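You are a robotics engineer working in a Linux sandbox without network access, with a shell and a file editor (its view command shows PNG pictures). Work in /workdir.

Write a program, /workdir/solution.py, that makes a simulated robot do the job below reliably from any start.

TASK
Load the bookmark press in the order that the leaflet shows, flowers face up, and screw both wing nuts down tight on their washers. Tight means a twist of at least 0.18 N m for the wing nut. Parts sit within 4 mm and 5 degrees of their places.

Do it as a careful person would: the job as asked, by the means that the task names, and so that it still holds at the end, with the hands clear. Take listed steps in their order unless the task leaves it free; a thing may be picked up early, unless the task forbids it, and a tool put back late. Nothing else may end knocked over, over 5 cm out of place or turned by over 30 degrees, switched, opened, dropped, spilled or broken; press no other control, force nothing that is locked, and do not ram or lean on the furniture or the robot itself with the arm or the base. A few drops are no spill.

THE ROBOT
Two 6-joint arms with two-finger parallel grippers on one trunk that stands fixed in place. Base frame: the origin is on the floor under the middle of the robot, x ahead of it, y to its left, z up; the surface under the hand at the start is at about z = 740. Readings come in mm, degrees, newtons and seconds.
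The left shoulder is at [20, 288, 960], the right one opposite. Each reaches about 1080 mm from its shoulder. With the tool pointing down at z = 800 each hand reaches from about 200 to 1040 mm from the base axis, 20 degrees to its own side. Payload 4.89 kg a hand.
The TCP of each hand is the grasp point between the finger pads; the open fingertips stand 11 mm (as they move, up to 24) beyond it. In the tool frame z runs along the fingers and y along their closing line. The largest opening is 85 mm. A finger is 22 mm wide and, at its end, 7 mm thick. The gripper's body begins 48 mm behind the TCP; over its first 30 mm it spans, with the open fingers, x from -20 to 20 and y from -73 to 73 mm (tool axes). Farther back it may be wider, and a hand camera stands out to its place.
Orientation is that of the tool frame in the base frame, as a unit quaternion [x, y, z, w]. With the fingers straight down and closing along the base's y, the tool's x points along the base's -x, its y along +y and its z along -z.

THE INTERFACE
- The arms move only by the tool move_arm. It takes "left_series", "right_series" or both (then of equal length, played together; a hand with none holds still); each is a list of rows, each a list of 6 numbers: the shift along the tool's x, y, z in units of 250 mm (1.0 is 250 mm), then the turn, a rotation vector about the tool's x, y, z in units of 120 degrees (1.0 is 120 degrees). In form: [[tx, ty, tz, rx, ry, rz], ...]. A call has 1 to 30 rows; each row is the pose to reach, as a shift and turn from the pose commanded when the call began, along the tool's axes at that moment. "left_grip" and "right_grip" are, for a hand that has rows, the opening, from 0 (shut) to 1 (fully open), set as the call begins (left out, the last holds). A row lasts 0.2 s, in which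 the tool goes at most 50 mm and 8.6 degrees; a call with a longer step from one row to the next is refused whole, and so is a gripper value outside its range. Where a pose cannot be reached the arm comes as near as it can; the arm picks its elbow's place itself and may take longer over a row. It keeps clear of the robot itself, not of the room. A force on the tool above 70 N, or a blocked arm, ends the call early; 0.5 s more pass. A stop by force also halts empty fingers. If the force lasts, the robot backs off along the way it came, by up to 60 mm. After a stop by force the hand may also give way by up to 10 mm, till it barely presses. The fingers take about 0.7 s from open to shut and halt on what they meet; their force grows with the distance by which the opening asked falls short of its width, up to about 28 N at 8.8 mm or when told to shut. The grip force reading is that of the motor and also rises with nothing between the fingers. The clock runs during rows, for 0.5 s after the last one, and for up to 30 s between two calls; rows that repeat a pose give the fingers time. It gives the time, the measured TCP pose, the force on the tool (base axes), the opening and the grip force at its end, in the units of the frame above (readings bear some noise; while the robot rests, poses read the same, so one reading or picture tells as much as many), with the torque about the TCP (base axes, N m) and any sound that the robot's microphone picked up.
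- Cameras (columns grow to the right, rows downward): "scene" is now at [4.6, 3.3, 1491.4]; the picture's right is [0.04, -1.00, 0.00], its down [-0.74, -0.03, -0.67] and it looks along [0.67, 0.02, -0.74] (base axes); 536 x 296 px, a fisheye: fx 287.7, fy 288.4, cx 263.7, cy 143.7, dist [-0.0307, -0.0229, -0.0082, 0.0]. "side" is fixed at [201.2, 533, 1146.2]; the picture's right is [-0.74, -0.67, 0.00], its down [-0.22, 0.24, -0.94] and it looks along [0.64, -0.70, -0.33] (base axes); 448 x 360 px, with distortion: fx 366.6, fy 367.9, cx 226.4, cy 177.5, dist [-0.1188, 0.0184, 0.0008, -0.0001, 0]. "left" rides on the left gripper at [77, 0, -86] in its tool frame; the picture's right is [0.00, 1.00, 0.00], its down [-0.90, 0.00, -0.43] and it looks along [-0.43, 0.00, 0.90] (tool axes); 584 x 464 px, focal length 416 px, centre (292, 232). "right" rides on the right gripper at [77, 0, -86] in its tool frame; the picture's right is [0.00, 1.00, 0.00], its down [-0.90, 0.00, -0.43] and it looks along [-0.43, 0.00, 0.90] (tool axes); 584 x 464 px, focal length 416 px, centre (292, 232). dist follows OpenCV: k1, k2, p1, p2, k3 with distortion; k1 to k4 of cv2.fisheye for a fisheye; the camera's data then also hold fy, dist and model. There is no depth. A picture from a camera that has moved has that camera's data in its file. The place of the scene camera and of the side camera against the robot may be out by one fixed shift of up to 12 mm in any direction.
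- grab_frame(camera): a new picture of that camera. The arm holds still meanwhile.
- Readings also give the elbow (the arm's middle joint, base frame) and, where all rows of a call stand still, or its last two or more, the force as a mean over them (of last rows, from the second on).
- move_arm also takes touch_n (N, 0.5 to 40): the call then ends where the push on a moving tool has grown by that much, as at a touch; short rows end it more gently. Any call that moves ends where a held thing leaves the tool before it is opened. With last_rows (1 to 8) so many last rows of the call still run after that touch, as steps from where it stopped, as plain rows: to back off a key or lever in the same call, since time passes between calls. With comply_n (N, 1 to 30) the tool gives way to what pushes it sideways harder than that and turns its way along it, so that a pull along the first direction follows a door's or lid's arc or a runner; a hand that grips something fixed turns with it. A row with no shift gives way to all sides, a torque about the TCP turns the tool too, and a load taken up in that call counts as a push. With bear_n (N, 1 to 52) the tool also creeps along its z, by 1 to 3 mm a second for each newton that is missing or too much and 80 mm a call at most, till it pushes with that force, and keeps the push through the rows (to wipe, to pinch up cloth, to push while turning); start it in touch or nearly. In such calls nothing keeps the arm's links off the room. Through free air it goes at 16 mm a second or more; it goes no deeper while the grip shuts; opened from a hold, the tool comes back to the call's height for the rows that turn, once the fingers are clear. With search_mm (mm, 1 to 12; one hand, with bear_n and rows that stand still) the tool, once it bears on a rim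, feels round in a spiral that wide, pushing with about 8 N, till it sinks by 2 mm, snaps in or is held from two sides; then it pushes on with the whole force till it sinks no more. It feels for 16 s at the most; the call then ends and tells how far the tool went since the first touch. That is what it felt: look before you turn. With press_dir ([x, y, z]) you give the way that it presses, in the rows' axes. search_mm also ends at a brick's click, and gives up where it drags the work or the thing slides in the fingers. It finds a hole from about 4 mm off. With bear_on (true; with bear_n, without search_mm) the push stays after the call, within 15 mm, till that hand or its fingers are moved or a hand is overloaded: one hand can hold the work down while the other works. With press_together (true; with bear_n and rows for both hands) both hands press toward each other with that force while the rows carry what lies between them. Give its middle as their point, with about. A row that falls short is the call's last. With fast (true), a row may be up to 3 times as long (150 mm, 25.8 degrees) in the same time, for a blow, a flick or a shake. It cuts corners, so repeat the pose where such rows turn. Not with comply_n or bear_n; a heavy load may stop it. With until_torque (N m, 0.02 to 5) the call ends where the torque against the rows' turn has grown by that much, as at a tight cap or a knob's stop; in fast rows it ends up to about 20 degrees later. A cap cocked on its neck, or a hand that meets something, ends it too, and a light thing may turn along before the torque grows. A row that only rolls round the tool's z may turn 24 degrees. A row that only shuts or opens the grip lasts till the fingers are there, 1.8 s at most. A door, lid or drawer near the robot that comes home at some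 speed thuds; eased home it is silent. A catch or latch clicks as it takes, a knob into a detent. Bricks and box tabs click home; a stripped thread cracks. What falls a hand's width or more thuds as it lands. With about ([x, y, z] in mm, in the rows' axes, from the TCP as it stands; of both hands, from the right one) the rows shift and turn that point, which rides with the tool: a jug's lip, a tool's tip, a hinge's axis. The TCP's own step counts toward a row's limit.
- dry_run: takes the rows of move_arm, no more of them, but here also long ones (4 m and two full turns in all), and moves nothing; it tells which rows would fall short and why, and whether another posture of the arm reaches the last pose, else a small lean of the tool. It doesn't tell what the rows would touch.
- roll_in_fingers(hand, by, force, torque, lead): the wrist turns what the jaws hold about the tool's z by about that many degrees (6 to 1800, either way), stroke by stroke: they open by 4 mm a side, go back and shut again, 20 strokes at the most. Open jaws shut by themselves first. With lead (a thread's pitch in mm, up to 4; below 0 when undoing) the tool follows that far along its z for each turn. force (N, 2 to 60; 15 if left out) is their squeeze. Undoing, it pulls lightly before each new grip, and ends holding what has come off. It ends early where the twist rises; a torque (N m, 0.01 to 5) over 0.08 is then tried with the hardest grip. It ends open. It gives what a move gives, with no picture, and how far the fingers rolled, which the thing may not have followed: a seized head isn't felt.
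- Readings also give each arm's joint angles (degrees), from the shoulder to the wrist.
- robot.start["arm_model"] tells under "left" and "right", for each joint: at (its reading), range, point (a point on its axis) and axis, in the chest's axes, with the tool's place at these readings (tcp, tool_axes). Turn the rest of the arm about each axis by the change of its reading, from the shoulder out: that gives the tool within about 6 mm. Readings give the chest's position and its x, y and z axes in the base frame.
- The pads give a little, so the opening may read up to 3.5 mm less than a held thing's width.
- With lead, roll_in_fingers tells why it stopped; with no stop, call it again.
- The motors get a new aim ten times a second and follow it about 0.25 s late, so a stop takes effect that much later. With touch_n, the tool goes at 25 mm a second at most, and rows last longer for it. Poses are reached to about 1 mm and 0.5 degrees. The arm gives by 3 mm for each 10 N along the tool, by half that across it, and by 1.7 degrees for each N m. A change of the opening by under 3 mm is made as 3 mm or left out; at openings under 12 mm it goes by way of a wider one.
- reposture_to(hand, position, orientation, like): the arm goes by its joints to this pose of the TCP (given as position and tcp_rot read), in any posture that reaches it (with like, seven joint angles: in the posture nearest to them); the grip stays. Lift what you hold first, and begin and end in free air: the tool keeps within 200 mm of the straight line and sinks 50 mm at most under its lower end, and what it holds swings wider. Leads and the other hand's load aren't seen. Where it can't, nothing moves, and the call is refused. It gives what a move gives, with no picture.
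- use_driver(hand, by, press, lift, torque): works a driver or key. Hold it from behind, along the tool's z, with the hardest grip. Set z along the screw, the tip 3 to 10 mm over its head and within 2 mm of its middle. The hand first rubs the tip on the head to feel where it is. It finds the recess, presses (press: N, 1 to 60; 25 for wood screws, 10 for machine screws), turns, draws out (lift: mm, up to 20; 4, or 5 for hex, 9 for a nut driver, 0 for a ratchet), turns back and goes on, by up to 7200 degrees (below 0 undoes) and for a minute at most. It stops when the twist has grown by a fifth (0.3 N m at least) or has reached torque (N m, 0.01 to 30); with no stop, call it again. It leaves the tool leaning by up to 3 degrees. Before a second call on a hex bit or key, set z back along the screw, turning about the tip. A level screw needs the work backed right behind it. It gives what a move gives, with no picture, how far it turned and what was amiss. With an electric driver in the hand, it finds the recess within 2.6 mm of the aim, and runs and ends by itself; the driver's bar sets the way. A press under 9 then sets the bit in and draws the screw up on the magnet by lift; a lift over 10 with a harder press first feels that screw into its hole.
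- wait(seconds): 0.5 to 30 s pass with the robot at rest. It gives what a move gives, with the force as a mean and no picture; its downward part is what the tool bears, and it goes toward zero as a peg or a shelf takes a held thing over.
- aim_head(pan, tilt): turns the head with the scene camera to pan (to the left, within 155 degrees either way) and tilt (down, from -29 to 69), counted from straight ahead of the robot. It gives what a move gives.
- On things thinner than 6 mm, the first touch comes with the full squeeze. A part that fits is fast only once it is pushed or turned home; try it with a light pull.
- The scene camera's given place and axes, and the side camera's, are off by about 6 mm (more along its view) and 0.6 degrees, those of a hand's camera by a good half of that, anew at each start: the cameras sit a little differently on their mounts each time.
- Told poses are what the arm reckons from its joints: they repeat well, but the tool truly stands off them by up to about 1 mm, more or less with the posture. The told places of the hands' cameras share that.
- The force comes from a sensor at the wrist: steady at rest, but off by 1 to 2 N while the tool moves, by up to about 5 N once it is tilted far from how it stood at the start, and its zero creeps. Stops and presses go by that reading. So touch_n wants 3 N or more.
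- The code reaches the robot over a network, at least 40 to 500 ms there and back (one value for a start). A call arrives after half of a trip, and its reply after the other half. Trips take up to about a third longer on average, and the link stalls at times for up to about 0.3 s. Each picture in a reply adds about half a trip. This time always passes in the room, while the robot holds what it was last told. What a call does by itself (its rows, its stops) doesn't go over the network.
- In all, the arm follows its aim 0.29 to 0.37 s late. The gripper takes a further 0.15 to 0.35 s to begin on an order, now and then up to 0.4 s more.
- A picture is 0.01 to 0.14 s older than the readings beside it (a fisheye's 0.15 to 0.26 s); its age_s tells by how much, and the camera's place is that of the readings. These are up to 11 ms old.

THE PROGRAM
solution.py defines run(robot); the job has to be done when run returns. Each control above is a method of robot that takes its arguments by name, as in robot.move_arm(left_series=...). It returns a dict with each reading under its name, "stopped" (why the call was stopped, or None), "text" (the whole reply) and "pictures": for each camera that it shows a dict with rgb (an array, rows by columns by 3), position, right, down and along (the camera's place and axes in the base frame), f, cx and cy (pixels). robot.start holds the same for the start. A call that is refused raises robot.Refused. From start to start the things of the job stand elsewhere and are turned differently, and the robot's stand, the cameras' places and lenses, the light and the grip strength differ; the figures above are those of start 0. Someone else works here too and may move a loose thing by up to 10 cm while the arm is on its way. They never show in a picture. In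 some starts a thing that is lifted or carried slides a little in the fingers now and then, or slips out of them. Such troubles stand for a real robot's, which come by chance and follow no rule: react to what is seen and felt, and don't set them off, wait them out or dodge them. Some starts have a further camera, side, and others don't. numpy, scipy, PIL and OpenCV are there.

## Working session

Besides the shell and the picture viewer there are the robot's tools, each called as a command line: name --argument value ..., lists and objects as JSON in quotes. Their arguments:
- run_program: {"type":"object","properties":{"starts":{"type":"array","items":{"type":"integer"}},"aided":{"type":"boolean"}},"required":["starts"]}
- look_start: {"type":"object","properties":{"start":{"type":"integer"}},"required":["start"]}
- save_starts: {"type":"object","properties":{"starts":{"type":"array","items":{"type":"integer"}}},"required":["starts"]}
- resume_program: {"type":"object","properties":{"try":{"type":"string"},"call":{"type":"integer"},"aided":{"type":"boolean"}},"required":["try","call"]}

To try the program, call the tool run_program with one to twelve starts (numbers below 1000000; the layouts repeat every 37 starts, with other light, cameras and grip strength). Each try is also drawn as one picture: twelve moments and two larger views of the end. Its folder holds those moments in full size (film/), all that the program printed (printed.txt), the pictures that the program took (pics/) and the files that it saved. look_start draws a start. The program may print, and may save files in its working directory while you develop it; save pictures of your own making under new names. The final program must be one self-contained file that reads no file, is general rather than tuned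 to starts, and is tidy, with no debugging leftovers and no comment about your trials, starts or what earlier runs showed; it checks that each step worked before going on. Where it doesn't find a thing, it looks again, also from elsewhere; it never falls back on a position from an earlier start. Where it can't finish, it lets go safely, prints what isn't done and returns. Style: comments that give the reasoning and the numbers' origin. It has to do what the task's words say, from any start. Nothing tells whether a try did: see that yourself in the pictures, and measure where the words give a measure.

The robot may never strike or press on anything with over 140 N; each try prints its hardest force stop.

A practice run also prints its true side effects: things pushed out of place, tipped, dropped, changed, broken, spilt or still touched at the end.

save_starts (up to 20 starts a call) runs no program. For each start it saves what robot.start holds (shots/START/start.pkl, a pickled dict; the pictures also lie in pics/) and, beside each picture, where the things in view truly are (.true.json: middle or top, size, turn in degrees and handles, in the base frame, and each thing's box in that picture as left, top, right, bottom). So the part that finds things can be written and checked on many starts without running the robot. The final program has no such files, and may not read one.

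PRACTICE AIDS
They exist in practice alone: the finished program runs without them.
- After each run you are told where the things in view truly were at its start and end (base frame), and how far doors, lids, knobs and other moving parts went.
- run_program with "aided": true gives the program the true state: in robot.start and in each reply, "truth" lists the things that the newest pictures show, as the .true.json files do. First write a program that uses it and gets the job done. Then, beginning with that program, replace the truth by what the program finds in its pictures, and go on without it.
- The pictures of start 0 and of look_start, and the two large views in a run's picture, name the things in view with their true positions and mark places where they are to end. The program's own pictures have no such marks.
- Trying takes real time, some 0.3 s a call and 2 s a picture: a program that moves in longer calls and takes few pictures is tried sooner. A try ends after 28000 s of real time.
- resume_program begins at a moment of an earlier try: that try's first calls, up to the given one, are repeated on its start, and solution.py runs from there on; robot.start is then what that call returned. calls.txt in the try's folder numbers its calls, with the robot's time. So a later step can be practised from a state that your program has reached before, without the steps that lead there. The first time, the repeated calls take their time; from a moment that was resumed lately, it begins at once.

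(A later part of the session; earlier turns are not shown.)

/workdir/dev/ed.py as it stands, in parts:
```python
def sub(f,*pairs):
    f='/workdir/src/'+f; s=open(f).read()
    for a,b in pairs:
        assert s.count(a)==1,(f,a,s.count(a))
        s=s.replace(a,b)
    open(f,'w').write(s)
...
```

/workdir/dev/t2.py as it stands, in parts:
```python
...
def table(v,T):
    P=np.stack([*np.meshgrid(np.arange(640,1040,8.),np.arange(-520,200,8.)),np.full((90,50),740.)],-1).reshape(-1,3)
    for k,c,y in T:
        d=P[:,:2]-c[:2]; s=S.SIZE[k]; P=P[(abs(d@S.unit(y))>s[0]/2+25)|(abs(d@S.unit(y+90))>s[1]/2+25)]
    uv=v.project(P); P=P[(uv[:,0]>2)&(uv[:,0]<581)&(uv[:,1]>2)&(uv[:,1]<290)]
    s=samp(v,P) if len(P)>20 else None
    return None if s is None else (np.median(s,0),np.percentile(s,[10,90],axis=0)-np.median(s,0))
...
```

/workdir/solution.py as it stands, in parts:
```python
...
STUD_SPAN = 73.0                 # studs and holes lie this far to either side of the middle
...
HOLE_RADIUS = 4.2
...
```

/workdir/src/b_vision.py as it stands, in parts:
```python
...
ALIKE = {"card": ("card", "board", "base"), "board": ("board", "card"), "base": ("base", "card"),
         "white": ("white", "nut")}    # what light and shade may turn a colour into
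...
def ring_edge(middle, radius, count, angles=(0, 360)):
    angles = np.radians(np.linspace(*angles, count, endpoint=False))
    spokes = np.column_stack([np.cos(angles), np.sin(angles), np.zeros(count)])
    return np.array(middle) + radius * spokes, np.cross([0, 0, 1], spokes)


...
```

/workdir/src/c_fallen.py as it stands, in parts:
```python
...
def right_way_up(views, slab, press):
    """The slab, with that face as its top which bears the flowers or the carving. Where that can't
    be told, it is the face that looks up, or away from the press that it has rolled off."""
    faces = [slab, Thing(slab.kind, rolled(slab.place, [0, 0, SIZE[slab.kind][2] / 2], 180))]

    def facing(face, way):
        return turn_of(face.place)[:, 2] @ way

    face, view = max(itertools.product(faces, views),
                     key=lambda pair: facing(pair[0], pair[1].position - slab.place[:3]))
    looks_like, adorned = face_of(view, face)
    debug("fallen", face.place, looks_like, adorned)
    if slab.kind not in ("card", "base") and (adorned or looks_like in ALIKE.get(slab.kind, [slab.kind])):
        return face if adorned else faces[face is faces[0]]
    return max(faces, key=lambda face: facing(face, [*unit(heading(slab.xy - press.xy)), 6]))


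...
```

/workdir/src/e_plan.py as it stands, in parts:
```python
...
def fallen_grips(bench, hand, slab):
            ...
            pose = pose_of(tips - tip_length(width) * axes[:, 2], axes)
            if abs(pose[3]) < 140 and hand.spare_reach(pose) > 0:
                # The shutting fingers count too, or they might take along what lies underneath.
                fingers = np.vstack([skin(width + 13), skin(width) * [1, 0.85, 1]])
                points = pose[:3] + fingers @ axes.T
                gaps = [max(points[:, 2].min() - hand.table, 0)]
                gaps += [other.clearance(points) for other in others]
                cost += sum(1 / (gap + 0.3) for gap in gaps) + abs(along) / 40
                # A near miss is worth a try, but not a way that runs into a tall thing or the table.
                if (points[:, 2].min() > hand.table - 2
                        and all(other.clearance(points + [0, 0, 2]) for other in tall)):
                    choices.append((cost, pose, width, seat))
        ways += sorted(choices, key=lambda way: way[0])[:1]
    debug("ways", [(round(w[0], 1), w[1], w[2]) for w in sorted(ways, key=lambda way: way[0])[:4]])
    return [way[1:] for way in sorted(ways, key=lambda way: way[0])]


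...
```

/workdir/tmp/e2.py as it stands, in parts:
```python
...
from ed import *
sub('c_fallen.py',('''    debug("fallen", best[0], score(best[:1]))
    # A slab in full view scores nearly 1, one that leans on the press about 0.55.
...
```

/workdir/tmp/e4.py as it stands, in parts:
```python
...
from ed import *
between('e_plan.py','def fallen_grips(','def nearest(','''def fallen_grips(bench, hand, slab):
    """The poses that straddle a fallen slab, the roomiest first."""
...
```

```bash
cd /workdir && cat src/b_vision.py
```

```text
# ---------------------------------------------------------------------------------------------
# Seeing
# ---------------------------------------------------------------------------------------------
# Colours as (log G, log R/G, log B/G) less the same of the table top. Taken so, they hold under
# any lamp and camera: the two ratios to about 0.03, the brightness to about 0.2.
COLOURS = {"table": (0, 0, 0), "shade": (-0.55, 0, 0), "rest": (-1.05, 0.33, -0.22),
           "white": (0.57, -0.07, 0.11), "pink": (0.14, 0.24, 0.22), "blue": (0.24, -0.36, 0.35),
           "green": (0.33, -0.28, -0.17), "card": (-0.21, 0.21, -0.25),
           "board": (0.14, 0.14, -0.22), "base": (-0.44, 0.28, -0.37),
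           "washer": (-0.3, 0.23, -0.86), "nut": (-0.1, -0.08, 0.19), "dark": (-1.5, -0.08, 0.15)}
ALIKE = {"card": ("card", "board", "base"), "board": ("board", "card"), "base": ("base", "card"),
         "white": ("white", "nut")}    # what light and shade may turn a colour into
METAL = ("nut", "white", "dark")       # bare steel, as it mirrors the room
COLOUR_SPREAD = np.array([0.2, 0.05, 0.06], np.float32)
WORK_AREA = np.array([[570.0, -680.0], [1130.0, 420.0]])    # the table as far as the hands reach
HUB_TOP, HUB_RADIUS, BORE_RADIUS = 9.0, 6.5, 3.2            # the wing nut's flat top
STUD_END_RADIUS = 2.1


class Thing:
    """A part where it was seen: place is [x, y, z, roll, pitch, yaw] of its underside's middle."""

    def __init__(self, kind, place, quality=1.0):
        self.kind, self.place, self.quality = kind, np.array(place, float), quality

    xy = property(lambda self: self.place[:2])
    z = property(lambda self: self.place[2])
    yaw = property(lambda self: self.place[5])
    top = property(lambda self: self.place[2] + SIZE[self.kind][2])

    def world(self, local):
        """Points that are given in the part's own frame."""
        return np.asarray(local, float) @ turn_of(self.place).T + self.place[:3]

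    def corners(self):
        half = np.array([*SIZE[self.kind][:2], 0]) / 2
        return self.world(box_corners(-half, half + [0, 0, self.top - self.z]))

    def distance(self, points):
        """Level distance of points from the part's outline; below 0 inside."""
        way = np.asarray(points)[..., :2] - self.xy
        if self.kind in ("washer", "stud"):
            return np.linalg.norm(way, axis=-1) - SIZE[self.kind][0] / 2
        beyond = np.abs(way @ np.column_stack([unit(self.yaw), unit(self.yaw + 90)]))
        beyond = beyond - np.array(SIZE[self.kind][:2]) / 2
        return np.linalg.norm(np.maximum(beyond, 0), axis=-1) + np.minimum(beyond.max(-1), 0)

    def clearance(self, points):
        """How near these points come to the part, or to the space under it."""
        return np.hypot(np.maximum(self.distance(points), 0),
                        np.maximum(points[:, 2] - self.top, 0)).min()


def turn_of(place):
    return Rotation.from_euler("xyz", place[3:], degrees=True).as_matrix()


def rolled(place, pivot, angle):
    """A part's place once it has rolled about its length, through this point of its own."""
    after = place + [0, 0, 0, angle, 0, 0]
    after[:3] += (turn_of(place) - turn_of(after)) @ pivot
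    return after


def grid(low, high, pitch):
    """Level grid of points, indexed [x, y]."""
    return np.stack(np.meshgrid(np.arange(low[0], high[0], pitch),
                                np.arange(low[1], high[1], pitch), indexing="ij"), -1)


def at_height(xy, z):
    xy = np.asarray(xy, float)
    return np.concatenate([xy, np.full(xy.shape[:-1] + (1,), z)], -1)


def box_corners(low, high):
    return np.array(list(itertools.product(*zip(low, high))), float)


def read_at(image, pixels, mode=cv2.INTER_LINEAR):
    """The image's values at an array of pixels of any shape; 0 outside the picture."""
    pixels = np.clip(pixels, -9, 9999).astype(np.float32)
    rows = pixels if pixels.ndim == 3 else pixels.reshape(-1, 1, 2)
    return cv2.remap(image, rows, None, mode).reshape(pixels.shape[:-1] + image.shape[2:])


def tones_of(rgb):
    logs = np.log(cv2.GaussianBlur(rgb.astype(np.float32), (0, 0), 0.8) + 4)
    return np.dstack([logs[..., 1], logs[..., 0] - logs[..., 1], logs[..., 2] - logs[..., 1]])


class View:
    """A hand camera's picture, with the camera's place corrected by the hand's calibration."""

    def __init__(self, hand, picture):
        self.hand, self.rgb = hand, np.ascontiguousarray(picture["rgb"][..., :3])
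        self.focal = picture["f"]
        self.centre = np.array([picture["cx"], picture["cy"]]) - 0.5
        self.table, self.tcp = hand.table, hand.position.copy()
        # The camera's axes come with one more digit than the tool's quaternion.
        told = np.column_stack([picture["right"], picture["down"], picture["along"]])
        self.tool_axes = Rotation.from_matrix(told).as_matrix() @ CAMERA_AXES.T
        self.mount(hand.mount_error)
        self.clear = np.ones(self.rgb.shape[:2], np.uint8)    # pixels that the fingers don't hide
        half, tip = hand.gap / 2, tip_length(hand.gap)
        pad = box_corners((-12, half - 1, tip - 40), (12, half + 8.5, tip + 1))
        link = box_corners((-16, half + 1, tip - 62), (16, half + 22, tip - 30))
        knuckle = box_corners((-20, half + 5, tip - 75), (20, half + 45, tip - 55))
        for side in (1, -1):
            self.hide(self.tcp + np.vstack([pad, link, knuckle]) * [1, side, 1] @ self.tool_axes.T)
        self._classify()

    def mount(self, error):
        nominal = self.tool_axes @ CAMERA_AXES
        self.position = self.tcp + self.tool_axes @ CAMERA_AT + nominal @ error[:3]
        self.axes = nominal @ Rotation.from_rotvec(error[3:], degrees=True).as_matrix()

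    def anew(self):
        """The same view, with what has been learnt since about the camera and the table."""
        self.table = self.hand.table
        self.mount(self.hand.mount_error)
        return self

    def project(self, points):
        local = (np.asarray(points) - self.position) @ self.axes
        return local[..., :2] / np.maximum(local[..., 2:], 1.0) * self.focal + self.centre

    def on_plane(self, pixels, z):
        """Where the rays of these pixels meet the level plane at height z."""
        flat = (np.asarray(pixels, float) - self.centre) / self.focal
        rays = np.concatenate([flat, np.ones_like(flat[..., :1])], -1) @ self.axes.T
        return self.position + rays * (z - self.position[2]) / np.minimum(rays[..., 2:], -0.05)

    def lay(self, thing, z):
        """Slide a part along its line of sight to the height at which it is known to lie."""
        thing.place[:3] = self.on_plane(self.project(thing.place[:3]), z)
        return thing

    def hide(self, points):
        """Count the pixels behind the hull of these points as unseen."""
        pixels = np.clip(self.project(points), -5000, 5000).astype(np.int32)
        cv2.fillConvexPoly(self.clear, cv2.convexHull(pixels), 0)

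    def sees(self, points):
        return read_at(self.clear, self.project(points), cv2.INTER_NEAREST) > 0

    def _classify(self):
        """Take the colours against the table's, and name each pixel after the nearest."""
        tones = tones_of(self.rgb)
        spots = at_height(grid(*WORK_AREA, 4), self.table)
        samples = read_at(tones, self.project(spots))[self.sees(spots)]
        colour = self.hand.table_colour
        if colour is None:
            # The first view is of the table's middle, where the commonest hue is its own.
            count, *edges = np.histogram2d(samples[:, 1], samples[:, 2], 100, [[-1, 1]] * 2)
            best = np.unravel_index(ndimage.gaussian_filter(count, 1).argmax(), count.shape)
            colour = np.array([0, edges[0][best[0]] + 0.01, edges[1][best[1]] + 0.01])
        for _ in range(2):
            alike = samples[np.abs(samples[:, 1:] - colour[1:]).max(1) < 0.04]
            if len(alike) > 100:
                colour = np.array([np.percentile(alike[:, 0], 60), *np.median(alike[:, 1:], 0)])
        if self.hand.table_colour is None:
            self.hand.table_colour = colour
        # The exposure changes by up to a quarter between pictures; more than that is shade.
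        colour[0] = np.clip(colour[0], *(self.hand.table_colour[0] + np.array([-0.25, 0.25])))
        self.tones = tones - colour.astype(np.float32)
        scaled = self.tones / COLOUR_SPREAD
        centres = np.array(list(COLOURS.values()), np.float32) / COLOUR_SPREAD
        self.labels = ((centres ** 2).sum(1) - 2 * scaled @ centres.T).argmin(-1).astype(np.uint8)
        # Edges are sought in hue above all, as shade has none of its own.
        linear = cv2.GaussianBlur(self.rgb.astype(np.float32), (0, 0), 0.7)
        linear /= np.exp(colour[0] + np.array([colour[1], 0, colour[2]])).astype(np.float32)
        self.contrast = np.dstack([linear.mean(2) * 0.7, (linear[..., 0] - linear[..., 1]) * 2,
                                   (linear[..., 2] - linear[..., 1]) * 2])

    def shows(self, points, *names):
        """Whether each point is in sight and has one of these colours."""
        labels = read_at(self.labels, self.project(points), cv2.INTER_NEAREST)
        return np.isin(labels, [list(COLOURS).index(name) for name in names]) & self.sees(points)

    def tone(self, points):
        return read_at(self.tones, self.project(points))

    def ground(self, z, pitch):
        """A grid at height z over the part of the work area that is in the picture."""
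        rows, columns = self.clear.shape
        corners = self.on_plane(box_corners((0, 0), (columns, rows)), z)[:, :2]
        low = np.clip(corners.min(0), WORK_AREA[0], WORK_AREA[1] - 10)
        return at_height(grid(low, np.clip(corners.max(0), low + 10, WORK_AREA[1]), pitch), z)


# An outline gives, for an eye in the part's own frame, a list of edges: (points, tangents).
def line_edge(start, end, count):
    start, end = np.array(start, float), np.array(end, float)
    return np.linspace(start, end, count), np.tile(end - start, (count, 1))


def ring_edge(middle, radius, count, angles=(0, 360)):
    angles = np.radians(np.linspace(*angles, count, endpoint=False))
    spokes = np.column_stack([np.cos(angles), np.sin(angles), np.zeros(count)])
    return np.array(middle) + radius * spokes, np.cross([0, 0, 1], spokes)


def slab_outline(kind, count=6, stack=0.0):
    """The first so many of: two long sides, two short sides, two holes. A side that faces the eye
    ends at its lower edge, or at that of the stack under it. Wood has its edges rounded off."""
    thickness, bevel = SIZE[kind][2], {"base": 0.35, "board": 0.25}.get(kind, 0.1)

    def outline(eye):
        x, y = LENGTH / 2 - bevel, WIDTH / 2 - bevel
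        back, front = (bevel - stack, thickness - bevel)[::1 if eye[2] > 0 else -1]
        edges = []
        for sign in (1, -1):
            z = back if sign * eye[1] > y else front
            edges.append(line_edge((4 - x, sign * y, z), (x - 4, sign * y, z), 44))
        for sign in (1, -1):
            z = back if sign * eye[0] > x else front
            edges.append(line_edge((sign * x, 4 - y, z), (sign * x, y - 4, z), 20))
        for sign in (1, -1):
            edges.append(ring_edge((sign * STUD_SPAN, 0, thickness * (eye[2] > 0)), HOLE_RADIUS, 20))
        return edges[:count]
    return outline


def washer_outline(_eye):
    """The rim of the top face, which is rounded off by 0.3 mm; the side is too dark to tell."""
    return [ring_edge((0, 0, SIZE["washer"][2]), SIZE["washer"][0] / 2 - 0.3, 48)]


def held_washer_outline(eye):
    """Against a lit background a washer shows its whole silhouette, and its 8 mm bore."""
    radius, top, near = SIZE["washer"][0] / 2 - 0.2, SIZE["washer"][2], heading(eye)
    return [ring_edge((0, 0, top - 0.3), radius, 16, (near + 125, near + 240)),
            ring_edge((0, 0, 0.4), radius, 16, (near - 55, near + 60)),
            ring_edge((0, 0, top), 4.2, 24)]


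def nut_outline(_eye):
    """The hub's top with its bore, and the flanks of the flat tops of the two wings."""
    height = SIZE["nut"][2]
    wings = [line_edge((11.5 * end, 1.4 * side, height), (16 * end, 1.4 * side, height), 5)
             for end in (1, -1) for side in (1, -1)]
    return [ring_edge((0, 0, HUB_TOP), BORE_RADIUS, 24), ring_edge((0, 0, HUB_TOP), HUB_RADIUS, 24),
            tuple(np.vstack(part) for part in zip(*wings))]


def stud_outline(eye):
    """A stud from above: the outer and the inner edge of the chamfer at its end. On the eye's side
    the outer edge runs into the shank."""
    away = heading(eye) + 180
    return [ring_edge((0, 0, STUD_TOP - 1), SIZE["stud"][0] / 2, 28, (away - 115, away + 115)),
            ring_edge((0, 0, STUD_TOP), STUD_END_RADIUS, 20)]


def flanks_outline(lowest):
    """A stud from aside: its two flanks from this height up, and its flat end."""
    def outline(eye):
        feet = [SIZE["stud"][0] / 2 * unit(heading(eye) + side) for side in (90, -90)]
        return [*(line_edge((*foot, lowest), (*foot, STUD_TOP - 2), 16) for foot in feet),
                ring_edge((0, 0, STUD_TOP), STUD_END_RADIUS, 20)]
    return outline


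def seek_edges(view, edges, place, reach):
    """Look for an outline's edges within so many pixels of where they would be at this place.
    Returns which of their points are in sight, which were found, and a function that tells by how
    many pixels the outline misses each of them from any place."""
    points, tangents = (np.vstack(part) for part in zip(*edges))

    def pixels_of(points, place):
        return view.project(points @ turn_of(place).T + place[:3])

    pixels = pixels_of(points, place)
    normals = (pixels_of(points + 0.01 * tangents, place) - pixels) @ [[0, 1], [-1, 0]]
    normals /= np.linalg.norm(normals, axis=1, keepdims=True) + 1e-9
    steps = np.arange(-reach - 1, reach + 1.1, 0.5)
    lines = pixels[:, None] + normals[:, None] * steps[:, None]
    clear = ndimage.minimum_filter1d(read_at(view.clear, lines, cv2.INTER_NEAREST), 9) > 0
    seen = clear[:, len(steps) // 2]
    profile = read_at(view.contrast, lines, cv2.INTER_CUBIC)
    slope = np.linalg.norm(profile[:, 2:] - profile[:, :-2], axis=2) * clear[:, 1:-1]
    best, each = slope[:, 1:-1].argmax(1) + 1, np.arange(len(points))
    before, peak, after = (slope[each, best + k] for k in (-1, 0, 1))
    # The grain of a picture makes slopes of up to 0.03.
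    found = seen & (peak >= np.maximum(before, after)) & (peak > 0.035)
    shift = steps[best + 1] + 0.25 * (before - after) / (before - 2 * peak + after - 1e-9)
    return seen, found, lambda place: ((pixels_of(points, place) - pixels) * normals).sum(1) - shift


def fit_outline(views, outline, place, free, reaches):
    """Shift and turn an outline (the numbers of place that are listed in free) onto the edges in
    a view or a list of views, sought within fewer and fewer pixels. Returns the place, and for
    each of the outline's edges the share that is in sight and the share of that which was found."""
    views, place, free = np.atleast_1d(views), np.array(place, float), list(free)
    for reach in reaches:
        outlines = [outline(turn_of(place).T @ (view.position - place[:3])) for view in views]
        *marks, gauges = zip(*(seek_edges(view, edges, place, reach)
                               for view, edges in zip(views, outlines)))
        (seen, found), start = map(np.concatenate, marks), place[free]

        def misses(values):
            place[free] = values
            return np.concatenate([gauge(place) for gauge in gauges])

        if found.sum() < 3 * len(free):
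            found[:] = False
            break
        # The weak pull toward the start settles whatever the visible edges leave open.
        place[free] = least_squares(
            lambda values: np.append(misses(values)[found], 0.03 * (values - start)), start,
            loss="cauchy", f_scale=max(0.7, reach / 5), max_nfev=15).x
        found &= np.abs(misses(place[free])) < 1.0
    cuts = np.cumsum([len(edge[0]) for edges in outlines for edge in edges])[:-1]
    seen = np.array([part.mean() for part in np.split(seen, cuts)])
    found = np.array([part.mean() for part in np.split(found, cuts)])
    return place, seen, found / np.maximum(seen, 1e-6)


def peaks(score, least, apart):
    """Indices of the local maxima of at least this score, best first."""
    spots = np.argwhere((score >= least) & (score == ndimage.maximum_filter(score, apart)))
    return sorted(map(tuple, spots), key=lambda spot: -score[spot])


def distinct(things, apart):
    """Of things that were seen at one place, the best."""
    kept = []
    for thing in sorted(things, key=lambda thing: -thing.quality):
        if all(np.linalg.norm(thing.xy - other.xy) > apart for other in kept):
            kept.append(thing)
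    return kept


def face_of(view, slab):
    """The kind that a slab's top face looks like, and whether it bears flowers or carving."""
    local = grid((-84, -24), (85, 25), 3)
    points = slab.world(at_height(local, SIZE[slab.kind][2]))
    x, y = np.abs(local[..., 0]), np.abs(local[..., 1])
    tones, seen = view.tone(points) / COLOUR_SPREAD, view.sees(points)
    margin, middle = seen & (y > 17), seen & (x < 50) & (y < 10)
    if min(margin.sum(), middle.sum()) < 40:
        return None, False
    tone = np.median(tones[margin], 0)
    share = (np.linalg.norm(tones[middle] - tone, axis=1) > 2.2).mean()
    adorned = share > 0.2
    # Card and board are much alike in colour, but only the board is carved.
    names = [name for name in COLOURS if name not in (("card", "base") if adorned else ("board",))]
    kind = min(names, key=lambda name: np.linalg.norm(tone - COLOURS[name] / COLOUR_SPREAD))
    return kind, adorned


def holes_show(view, slab):
    """Whether a hole is in sight, and all those in sight are dark against the slab."""
    verdicts = []
    for x in (STUD_SPAN, -STUD_SPAN):
        inner, outer = (slab.world(ring_edge((x, 0, SIZE[slab.kind][2]), radius, 12)[0])
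                        for radius in (1.5, 8))
        if view.sees(outer).all():
            darker = np.median(view.tone(outer)[:, 0]) - view.tone(inner)[:, 0].mean()
            coloured = view.shows(outer, *ALIKE.get(slab.kind, [slab.kind])).mean()
            verdicts.append(darker > 0.4 and coloured > 0.8)
    return bool(verdicts) and all(verdicts)


def studs_show(view, slab):
    """Whether bare metal stands out of this slab at both holes."""
    for x in (STUD_SPAN, -STUD_SPAN):
        height = min(view.table + STUD_TOP - slab.top, 20)
        shank = slab.world(line_edge((x, 0, 0), (x, 0, height), 9)[0] + [0, 0, SIZE[slab.kind][2]])
        if not view.sees(shank).all():
            return False
        if view.shows(shank, "nut", "white", "table", "shade", "washer").mean() < 0.5:
            return False
    return True


@functools.cache
def slab_kernel(angle, pitch):
    """Weights for a slab's colour: wanted just inside its outline, unwanted just outside. The
    two ends count as much as the two long sides."""
    local = grid((-102, -102), (103, 103), pitch) @ np.array([unit(angle), unit(angle + 90)]).T
    beyond = np.moveaxis(np.abs(local) - [LENGTH / 2, WIDTH / 2], -1, 0)
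    kernel = 0
    for across, along in (beyond, beyond[::-1]):
        for low, high, weight in ((-9, -1, 0.5), (2, 9, -0.5)):
            band = (low < across) & (across < high) & (along < 0)
            kernel = kernel + band * weight / band.sum()
    return kernel.astype(np.float32)


def guess_slabs(view, kind, underside):
    """Rough places at this height where a patch of a slab's colour and size shows."""
    thickness, pitch = SIZE[kind][2], 3.0
    ground = view.ground(underside + thickness, pitch)
    mask = view.shows(ground, kind).astype(np.float32)
    if mask.sum() * pitch ** 2 < 0.1 * LENGTH * WIDTH:
        return []
    mask = np.maximum(mask, 0.7 * view.shows(ground, *ALIKE.get(kind, ())), dtype=np.float32)
    angles = range(-90, 90, 4)
    scores = [cv2.filter2D(mask, -1, slab_kernel(angle, pitch), borderType=cv2.BORDER_CONSTANT)
              for angle in angles]
    best = np.argmax(scores, 0)
    return [[*ground[spot][:2], underside, 0, 0, angles[best[spot]]]
            for spot in peaks(np.max(scores, 0), 0.35, 15)[:8]]


def fit_slabs(view, kind, guesses, stack=0.0):
    """The level slabs that show near these places. Their size in the picture tells their height."""
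    things = []
    for guess in guesses:
        per_mm = view.focal / np.linalg.norm(guess[:3] - view.position)
        place, seen, found = fit_outline(view, slab_outline(kind, 4, stack), guess, (0, 1, 2, 5),
                                         (6 * per_mm, 3 * per_mm, 3, 2))
        slab, in_sight = Thing(kind, place, (seen * found).mean() + 0.1 * per_mm), seen > 0.3
        if (in_sight[:2].all() and in_sight[2:].any() and found[in_sight].min() > 0.4
                and abs(slab.z - guess[2]) < 25 and face_of(view, slab)[0] == kind):
            things.append(slab)
    return distinct(things, 30)


def ring_score(image, pitch, rings):
    """Sum of the image's means over rings (inner radius, outer radius, weight) about each pixel."""
    radius = np.linalg.norm(grid((-16, -16), (16.1, 16.1), pitch), axis=-1)
    masks = [((radius >= inner) & (radius < outer), weight) for inner, outer, weight in rings]
    kernel = sum(mask * weight / mask.sum() for mask, weight in masks)
    return cv2.filter2D(image.astype(np.float32), -1, kernel.astype(np.float32))


def find_washers(view, underside):
    """Washers: a ring of brass around a darker bore."""
    ground = view.ground(underside + SIZE["washer"][2], 1.0)
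    tone = view.tone(ground)
    # Glints bleach the brass in places, so its lack of blue counts by degrees.
    brass = np.clip((-tone[..., 2] - 0.35) / 0.3, 0, 1) * view.sees(ground)
    bore = ring_score(tone[..., 0], 1.0, [(0, 2.5, -1), (5.5, 9, 1)])
    things = []
    for spot in peaks(ring_score(brass, 1.0, [(4.5, 10, 1), (13, 16, -1)]), 0.35, 15)[:8]:
        per_mm = view.focal / np.linalg.norm(ground[spot] - view.position)
        guess = [*ground[spot][:2], underside, 0, 0, 0]
        place, seen, found = fit_outline(view, washer_outline, guess, (0, 1), (3 * per_mm, 3, 2))
        middle = np.clip(np.rint(place[:2] - ground[0, 0, :2]), 0, np.array(bore.shape) - 1)
        if seen[0] > 0.5 and found[0] > 0.6 and bore[tuple(middle.astype(int))] > 0.25:
            things.append(Thing("washer", place, seen[0] * found[0] + 0.1 * per_mm))
    return distinct(things, 12)


def wing_heading(view, place):
    """The heading at which the two wing tops stand out most from what lies beside them."""
    angles = np.arange(-90, 90, 3)
    along = np.concatenate([np.arange(11.5, 16.5), -np.arange(11.5, 16.5)])[:, None]

    def shine(aside):
        spots = np.array([place[:2] + along * unit(a) + aside * unit(a + 90) for a in angles])
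        tone = view.tone(at_height(spots, place[2] + SIZE["nut"][2]))
        return (tone[..., 0] + 2 * tone[..., 2]).mean(1)

    score = shine(0) - (shine(3.5) + shine(-3.5)) / 2
    return angles[score.argmax()], score.max()


def find_nuts(view, underside):
    """Wing nuts: a ring of bare metal, bluer than the table, around a dark bore."""
    ground = view.ground(underside + HUB_TOP, 1.0)
    tone = view.tone(ground)
    metal = view.shows(ground, "nut", "white")
    bright = ring_score(tone[..., 0], 1.0, [(0, 2.5, -1), (4, 6, 1)])
    alone = ring_score(metal, 1.0, [(4, 6, 1), (10, 16, -1)])
    things = []
    for spot in peaks(np.minimum(bright, 0.5) * alone * (bright > 0.2), 0.09, 11)[:8]:
        per_mm = view.focal / np.linalg.norm(ground[spot] - view.position)
        place = np.array([*ground[spot][:2], underside, 0, 0, 0])
        place[5], wings = wing_heading(view, place)
        place, seen, found = fit_outline(view, nut_outline, place, (0, 1, 5),
                                         (max(1.5, 1.2 * per_mm), 1.5))
        if wings > 0.2 and seen.min() > 0.45 and found.min() > 0.4 and found.mean() > 0.6:
            things.append(Thing("nut", place, (seen * found).mean() + 0.1 * per_mm))
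    return distinct(things, 12)


def find_loose(view, kind):
    """The parts of a kind that lie about, on the table or on the rests."""
    if kind in ("washer", "nut"):
        return (find_washers if kind == "washer" else find_nuts)(view, view.table)
    guesses = guess_slabs(view, kind, view.table + (REST_TOP if kind in SHEETS else 0))
    return [slab for slab in fit_slabs(view, kind, guesses) if holes_show(view, slab)]


def find_stud(view, stud, within):
    """Where the end of a stud is that the camera looks down on, sought this far from where it is
    thought to be; None if it doesn't show."""
    shifts = at_height(grid((-within, -within), (within + 0.1, within + 0.1), 0.2), 0)

    def values(image, radius, z):
        ring = stud.world(ring_edge((0, 0, z), radius, 32)[0])
        return read_at(image, view.project(ring + shifts.reshape(-1, 1, 3)))

    # The hole far below looks as wide as the stud's end, but it is black and the chamfer isn't.
    lit = np.clip((values(view.tones, 2.6, STUD_TOP - 0.5)[..., 0] + 1.3) / 0.5, 0, 1)
    score = 0
    for radius, z in ((SIZE["stud"][0] / 2, STUD_TOP - 1), (STUD_END_RADIUS, STUD_TOP)):
        step = values(view.contrast, radius + 0.3, z) - values(view.contrast, radius - 0.3, z)
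        # The root lets a faint edge all round count for more than a strong piece of one.
        score += (np.sqrt(np.linalg.norm(step, axis=-1)) * (2 * lit - 1)).mean(1)
    score, ends = score.reshape(shifts.shape[:2]), []
    for spot in peaks(score, 0.6 * score.max(), 5)[:4]:
        start = stud.place + np.append(shifts[spot], [0, 0, 0])
        place, _, found = fit_outline(view, stud_outline, start, (0, 1), (1.5, 1.5))
        debug("stud", (place - stud.place)[:2], found, round(score[spot], 2))
        if found.max() > 0.55:
            ends.append(Thing("stud", place, score[spot] * found.mean()))
    return distinct(ends, 0)[0].xy if ends else None


def find_hub(view, nut):
    """Where the hub of a nut is that the camera looks down on, sought within 5 mm of where it is
    thought to be; None if it doesn't show. The stud's end may fill its bore."""
    ground = at_height(nut.xy + grid((-16, -16), (16.1, 16.1), 0.5), nut.z + HUB_TOP)
    metal = view.shows(ground, *METAL)
    score = ring_score(metal, 0.5, [(3.7, 6, 1), (8.5, 10.5, -1)])[22:-22, 22:-22]
    start = ground[22:, 22:][np.unravel_index(score.argmax(), score.shape)]
    place, _, found = fit_outline(view, lambda _eye: [ring_edge((0, 0, 0), HUB_RADIUS, 40)],
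                                  [*start, 0, 0, 0], (0, 1, 2), (3, 2))
    debug("hub", start[:2] - nut.xy, place[:3] - [*nut.xy, nut.z + HUB_TOP], found, round(score.max(), 2))
    return place[:2] if score.max() > 0.4 and found[0] > 0.5 else None


def nut_height(view, nut):
    """How far above this place a nut stands on its stud, from a view at a slant."""
    def metal(radius, height):
        ring = nut.world(ring_edge((0, 0, HUB_TOP + height), radius, 48)[0])
        return view.shows(ring, *METAL).mean()

    return max(np.arange(-3, 10, 0.5), key=lambda height: metal(HUB_RADIUS - 0.7, height)
               - metal(HUB_RADIUS + 0.7, height))


def refit(view, thing, free, within, outline=None):
    """The part as the view shows it, sought this far from where it should be; None if its edges
    don't show there. Only the numbers of its place that are listed in free may change."""
    outline = (outline or {"washer": washer_outline, "nut": nut_outline}.get(thing.kind)
               or slab_outline(thing.kind))
    per_mm = view.focal / np.linalg.norm(thing.place[:3] - view.position)
    for reach in (1.5, within):
        place, seen, found = fit_outline(view, outline, thing.place, free,
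                                         (reach * per_mm, reach * per_mm / 2.5 + 1, 3, 2))
        found = found[seen > 0.25]
        debug("refit", thing.kind, reach, place - thing.place, seen, found)
        # A slab that has slid along its length still shows two of its edges where they were.
        if len(found) and found.mean() > 0.6 and (found > 0.35).sum() >= min(3, len(found)):
            return Thing(thing.kind, place)
    return None
```

```bash
cd /workdir && cat src/c_calibrate.py src/c_leaflet.py
```

```text
# ---------------------------------------------------------------------------------------------
# Calibrating a hand's camera, finding what has fallen, reading the leaflet
# ---------------------------------------------------------------------------------------------
def match_patch(template, view, middle, reach, pitch):
    """The pixel at which a view shows the middle of this top view of a patch, or None."""
    half = (len(template) - 1) / 2 * pitch + reach
    area = middle + at_height(grid((-half, -half), (half + 0.01, half + 0.01), pitch), 0)
    match = cv2.matchTemplate(read_at(view.rgb, view.project(area), cv2.INTER_CUBIC), template,
                              cv2.TM_CCOEFF_NORMED)
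    i, j = np.unravel_index(match.argmax(), match.shape)
    if match[i, j] < 0.9 or min(i, j) == 0 or max(i, j) == len(match) - 1:
        return None
    between = [0.5 * (a - c) / (a - 2 * b + c) for a, b, c in (match[i - 1:i + 2, j],
                                                                 match[i, j - 1:j + 2])]
    return view.project(middle + [*((np.array([i, j]) + between) * pitch - reach), 0])


def fit_mount(views, blotter):
    """The camera's mounting error that makes all views agree on where the blotter's three flowers
    are, and what misfit is left, in pixels. The first view is the pattern for the others."""
    pitch, error = 0.4, views[0].hand.mount_error
    flowers = at_height([blotter.xy + along * unit(blotter.yaw) for along in (-36, 0, 36)],
                        blotter.z + SIZE[blotter.kind][2])
    patch = at_height(grid((-16, -16), (16.01, 16.01), pitch), 0)
    for reach in (14, 4):
        sightings = []
        for number, flower in enumerate(flowers):
            template = read_at(views[0].rgb, views[0].project(flower + patch), cv2.INTER_CUBIC)
            pixels = [(view, match_patch(template, view, flower, reach, pitch)) for view in views]
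            sightings += [(view, number, pixel) for view, pixel in pixels if pixel is not None]

        def misses(values):
            for view in views:
                view.mount(values[:6])
            flowers[:, :2] = values[6:].reshape(-1, 2)
            return np.concatenate([view.project(flowers[number]) - pixel
                                   for view, number, pixel in sightings])

        if any(sum(seen is view for seen, _, _ in sightings) < 2 for view in views):
            return error, np.inf
        values = least_squares(misses, np.append(error, flowers[:, :2])).x
        error, misfit = values[:6], misses(values).std()
    return error, misfit


# The leaflet's inks, taken like COLOURS but against its paper. Each step's drawing shows the new
# part in full colour above the earlier ones, which are faded.
INKS = {"card": (-0.75, 0.33, -0.52), "pink": (-0.5, 0.33, 0.05), "blue": (-0.45, -0.24, 0.15),
        "green": (-0.35, -0.15, -0.38), "faded wood": (-0.35, 0.14, -0.22), "paper": (0, 0, 0),
        "line": (-0.8, 0, 0)}


def drawing_rows(tones):
    """The rows of five evenly spaced drawings, from the top down, as pixels (row, column)."""
    ink = cv2.morphologyEx(tones[..., 0], cv2.MORPH_BLACKHAT, np.ones((61, 61))) > 0.2
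    # Drop lines and lettering, and fill in the pale layers. A drawing is some 60 x 30 pixels.
    ink = cv2.morphologyEx(ink.astype(np.float32), cv2.MORPH_OPEN, np.ones((5, 9)))
    ink = cv2.morphologyEx(ink, cv2.MORPH_CLOSE, np.ones((13, 1)))
    spots = np.reshape(peaks(cv2.GaussianBlur(ink, (0, 0), 17, sigmaY=10), 0.35, (41, 61)), (-1, 2))
    rows = []
    for first in sorted(spots, key=lambda spot: spot[0]):
        row = [first]
        while len(beside := spots[(np.abs(spots - row[-1] - [0, 70]) < [18, 24]).all(1)]):
            row.append(beside[0])
        if len(row) == 5:
            rows.append(row)
    return rows


def read_leaflet(rgb):
    """The order of the layers, from an upright picture of the leaflet; None if it isn't legible.
    The first two rows show the base, the eight sheets and the top board."""
    tones = tones_of(rgb)
    rows = drawing_rows(tones)
    if len(rows) != 2:
        return None
    shares = []
    for row, column in (rows[0] + rows[1])[1:9]:
        cell = tones[max(row - 26, 0):row + 10, max(column - 28, 0):column + 28].reshape(-1, 1, 3)
        cell = cell - np.median(cell[cell[..., 0] >= np.percentile(cell[..., 0], 85)], 0)
        nearest = np.linalg.norm((cell - list(INKS.values())) * [0.5, 1, 1], axis=-1).argmin(1)
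        shares.append(np.bincount(nearest, minlength=len(INKS)) / len(nearest))
    order = ["white"] * len(shares)    # the one sheet that is drawn without ink
    for kind in ["card"] * 4 + ["pink", "blue", "green"]:
        left = np.array(shares)[:, list(INKS).index(kind)] * np.equal(order, "white")
        if left.max() < 0.05:
            return None
        order[left.argmax()] = kind
    return ["base", *order, "board"]
```

```bash
cd /workdir && python - <<'E'
import sys; sys.path.insert(0,'dev')
from ed import *
sub('b_vision.py',('''        for sign in (1, -1):
            edges.append(ring_edge((sign * STUD_SPAN, 0, thickness * (eye[2] > 0)), HOLE_RADIUS, 20))
''','''        for along in (STUD_SPAN, -STUD_SPAN):
            edges.append(ring_edge((along, 0, thickness * (eye[2] > 0)), HOLE_RADIUS, 20))
'''))
sub('c_fallen.py',('''    if slab.kind not in ("card", "base") and (adorned or looks_like in ALIKE.get(slab.kind, [slab.kind])):
''','''    legible = adorned or looks_like in ALIKE.get(slab.kind, [slab.kind])
    if legible and slab.kind not in ("card", "base"):
'''))
sub('e_plan.py',('''# A near miss is worth a try, but not a way that runs into a tall thing or the table.''','''# A near miss is worth a try; a way that runs into a tall thing or the table isn't.'''))
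E
python dev/final.py; cp -r src tmp/src_040; cp solution.py tmp/clean_040.py; grep -n -i "trial\|start [0-9]\|run [0-9]\|earlier run\|test\|debug\|truth" solution.py
```

```text
2090 lines; long: []
used once: ['run'] []
unused in touch_table ['self']
unused in calibrate ['self']
unused in check_hold ['self']
unused in release ['self']
unused in lower ['self']
unused in turn_nut ['self']
undefined: set()
1382:    """The shortest way to slide a slab on the table so that a hand can grip it plainly."""
```

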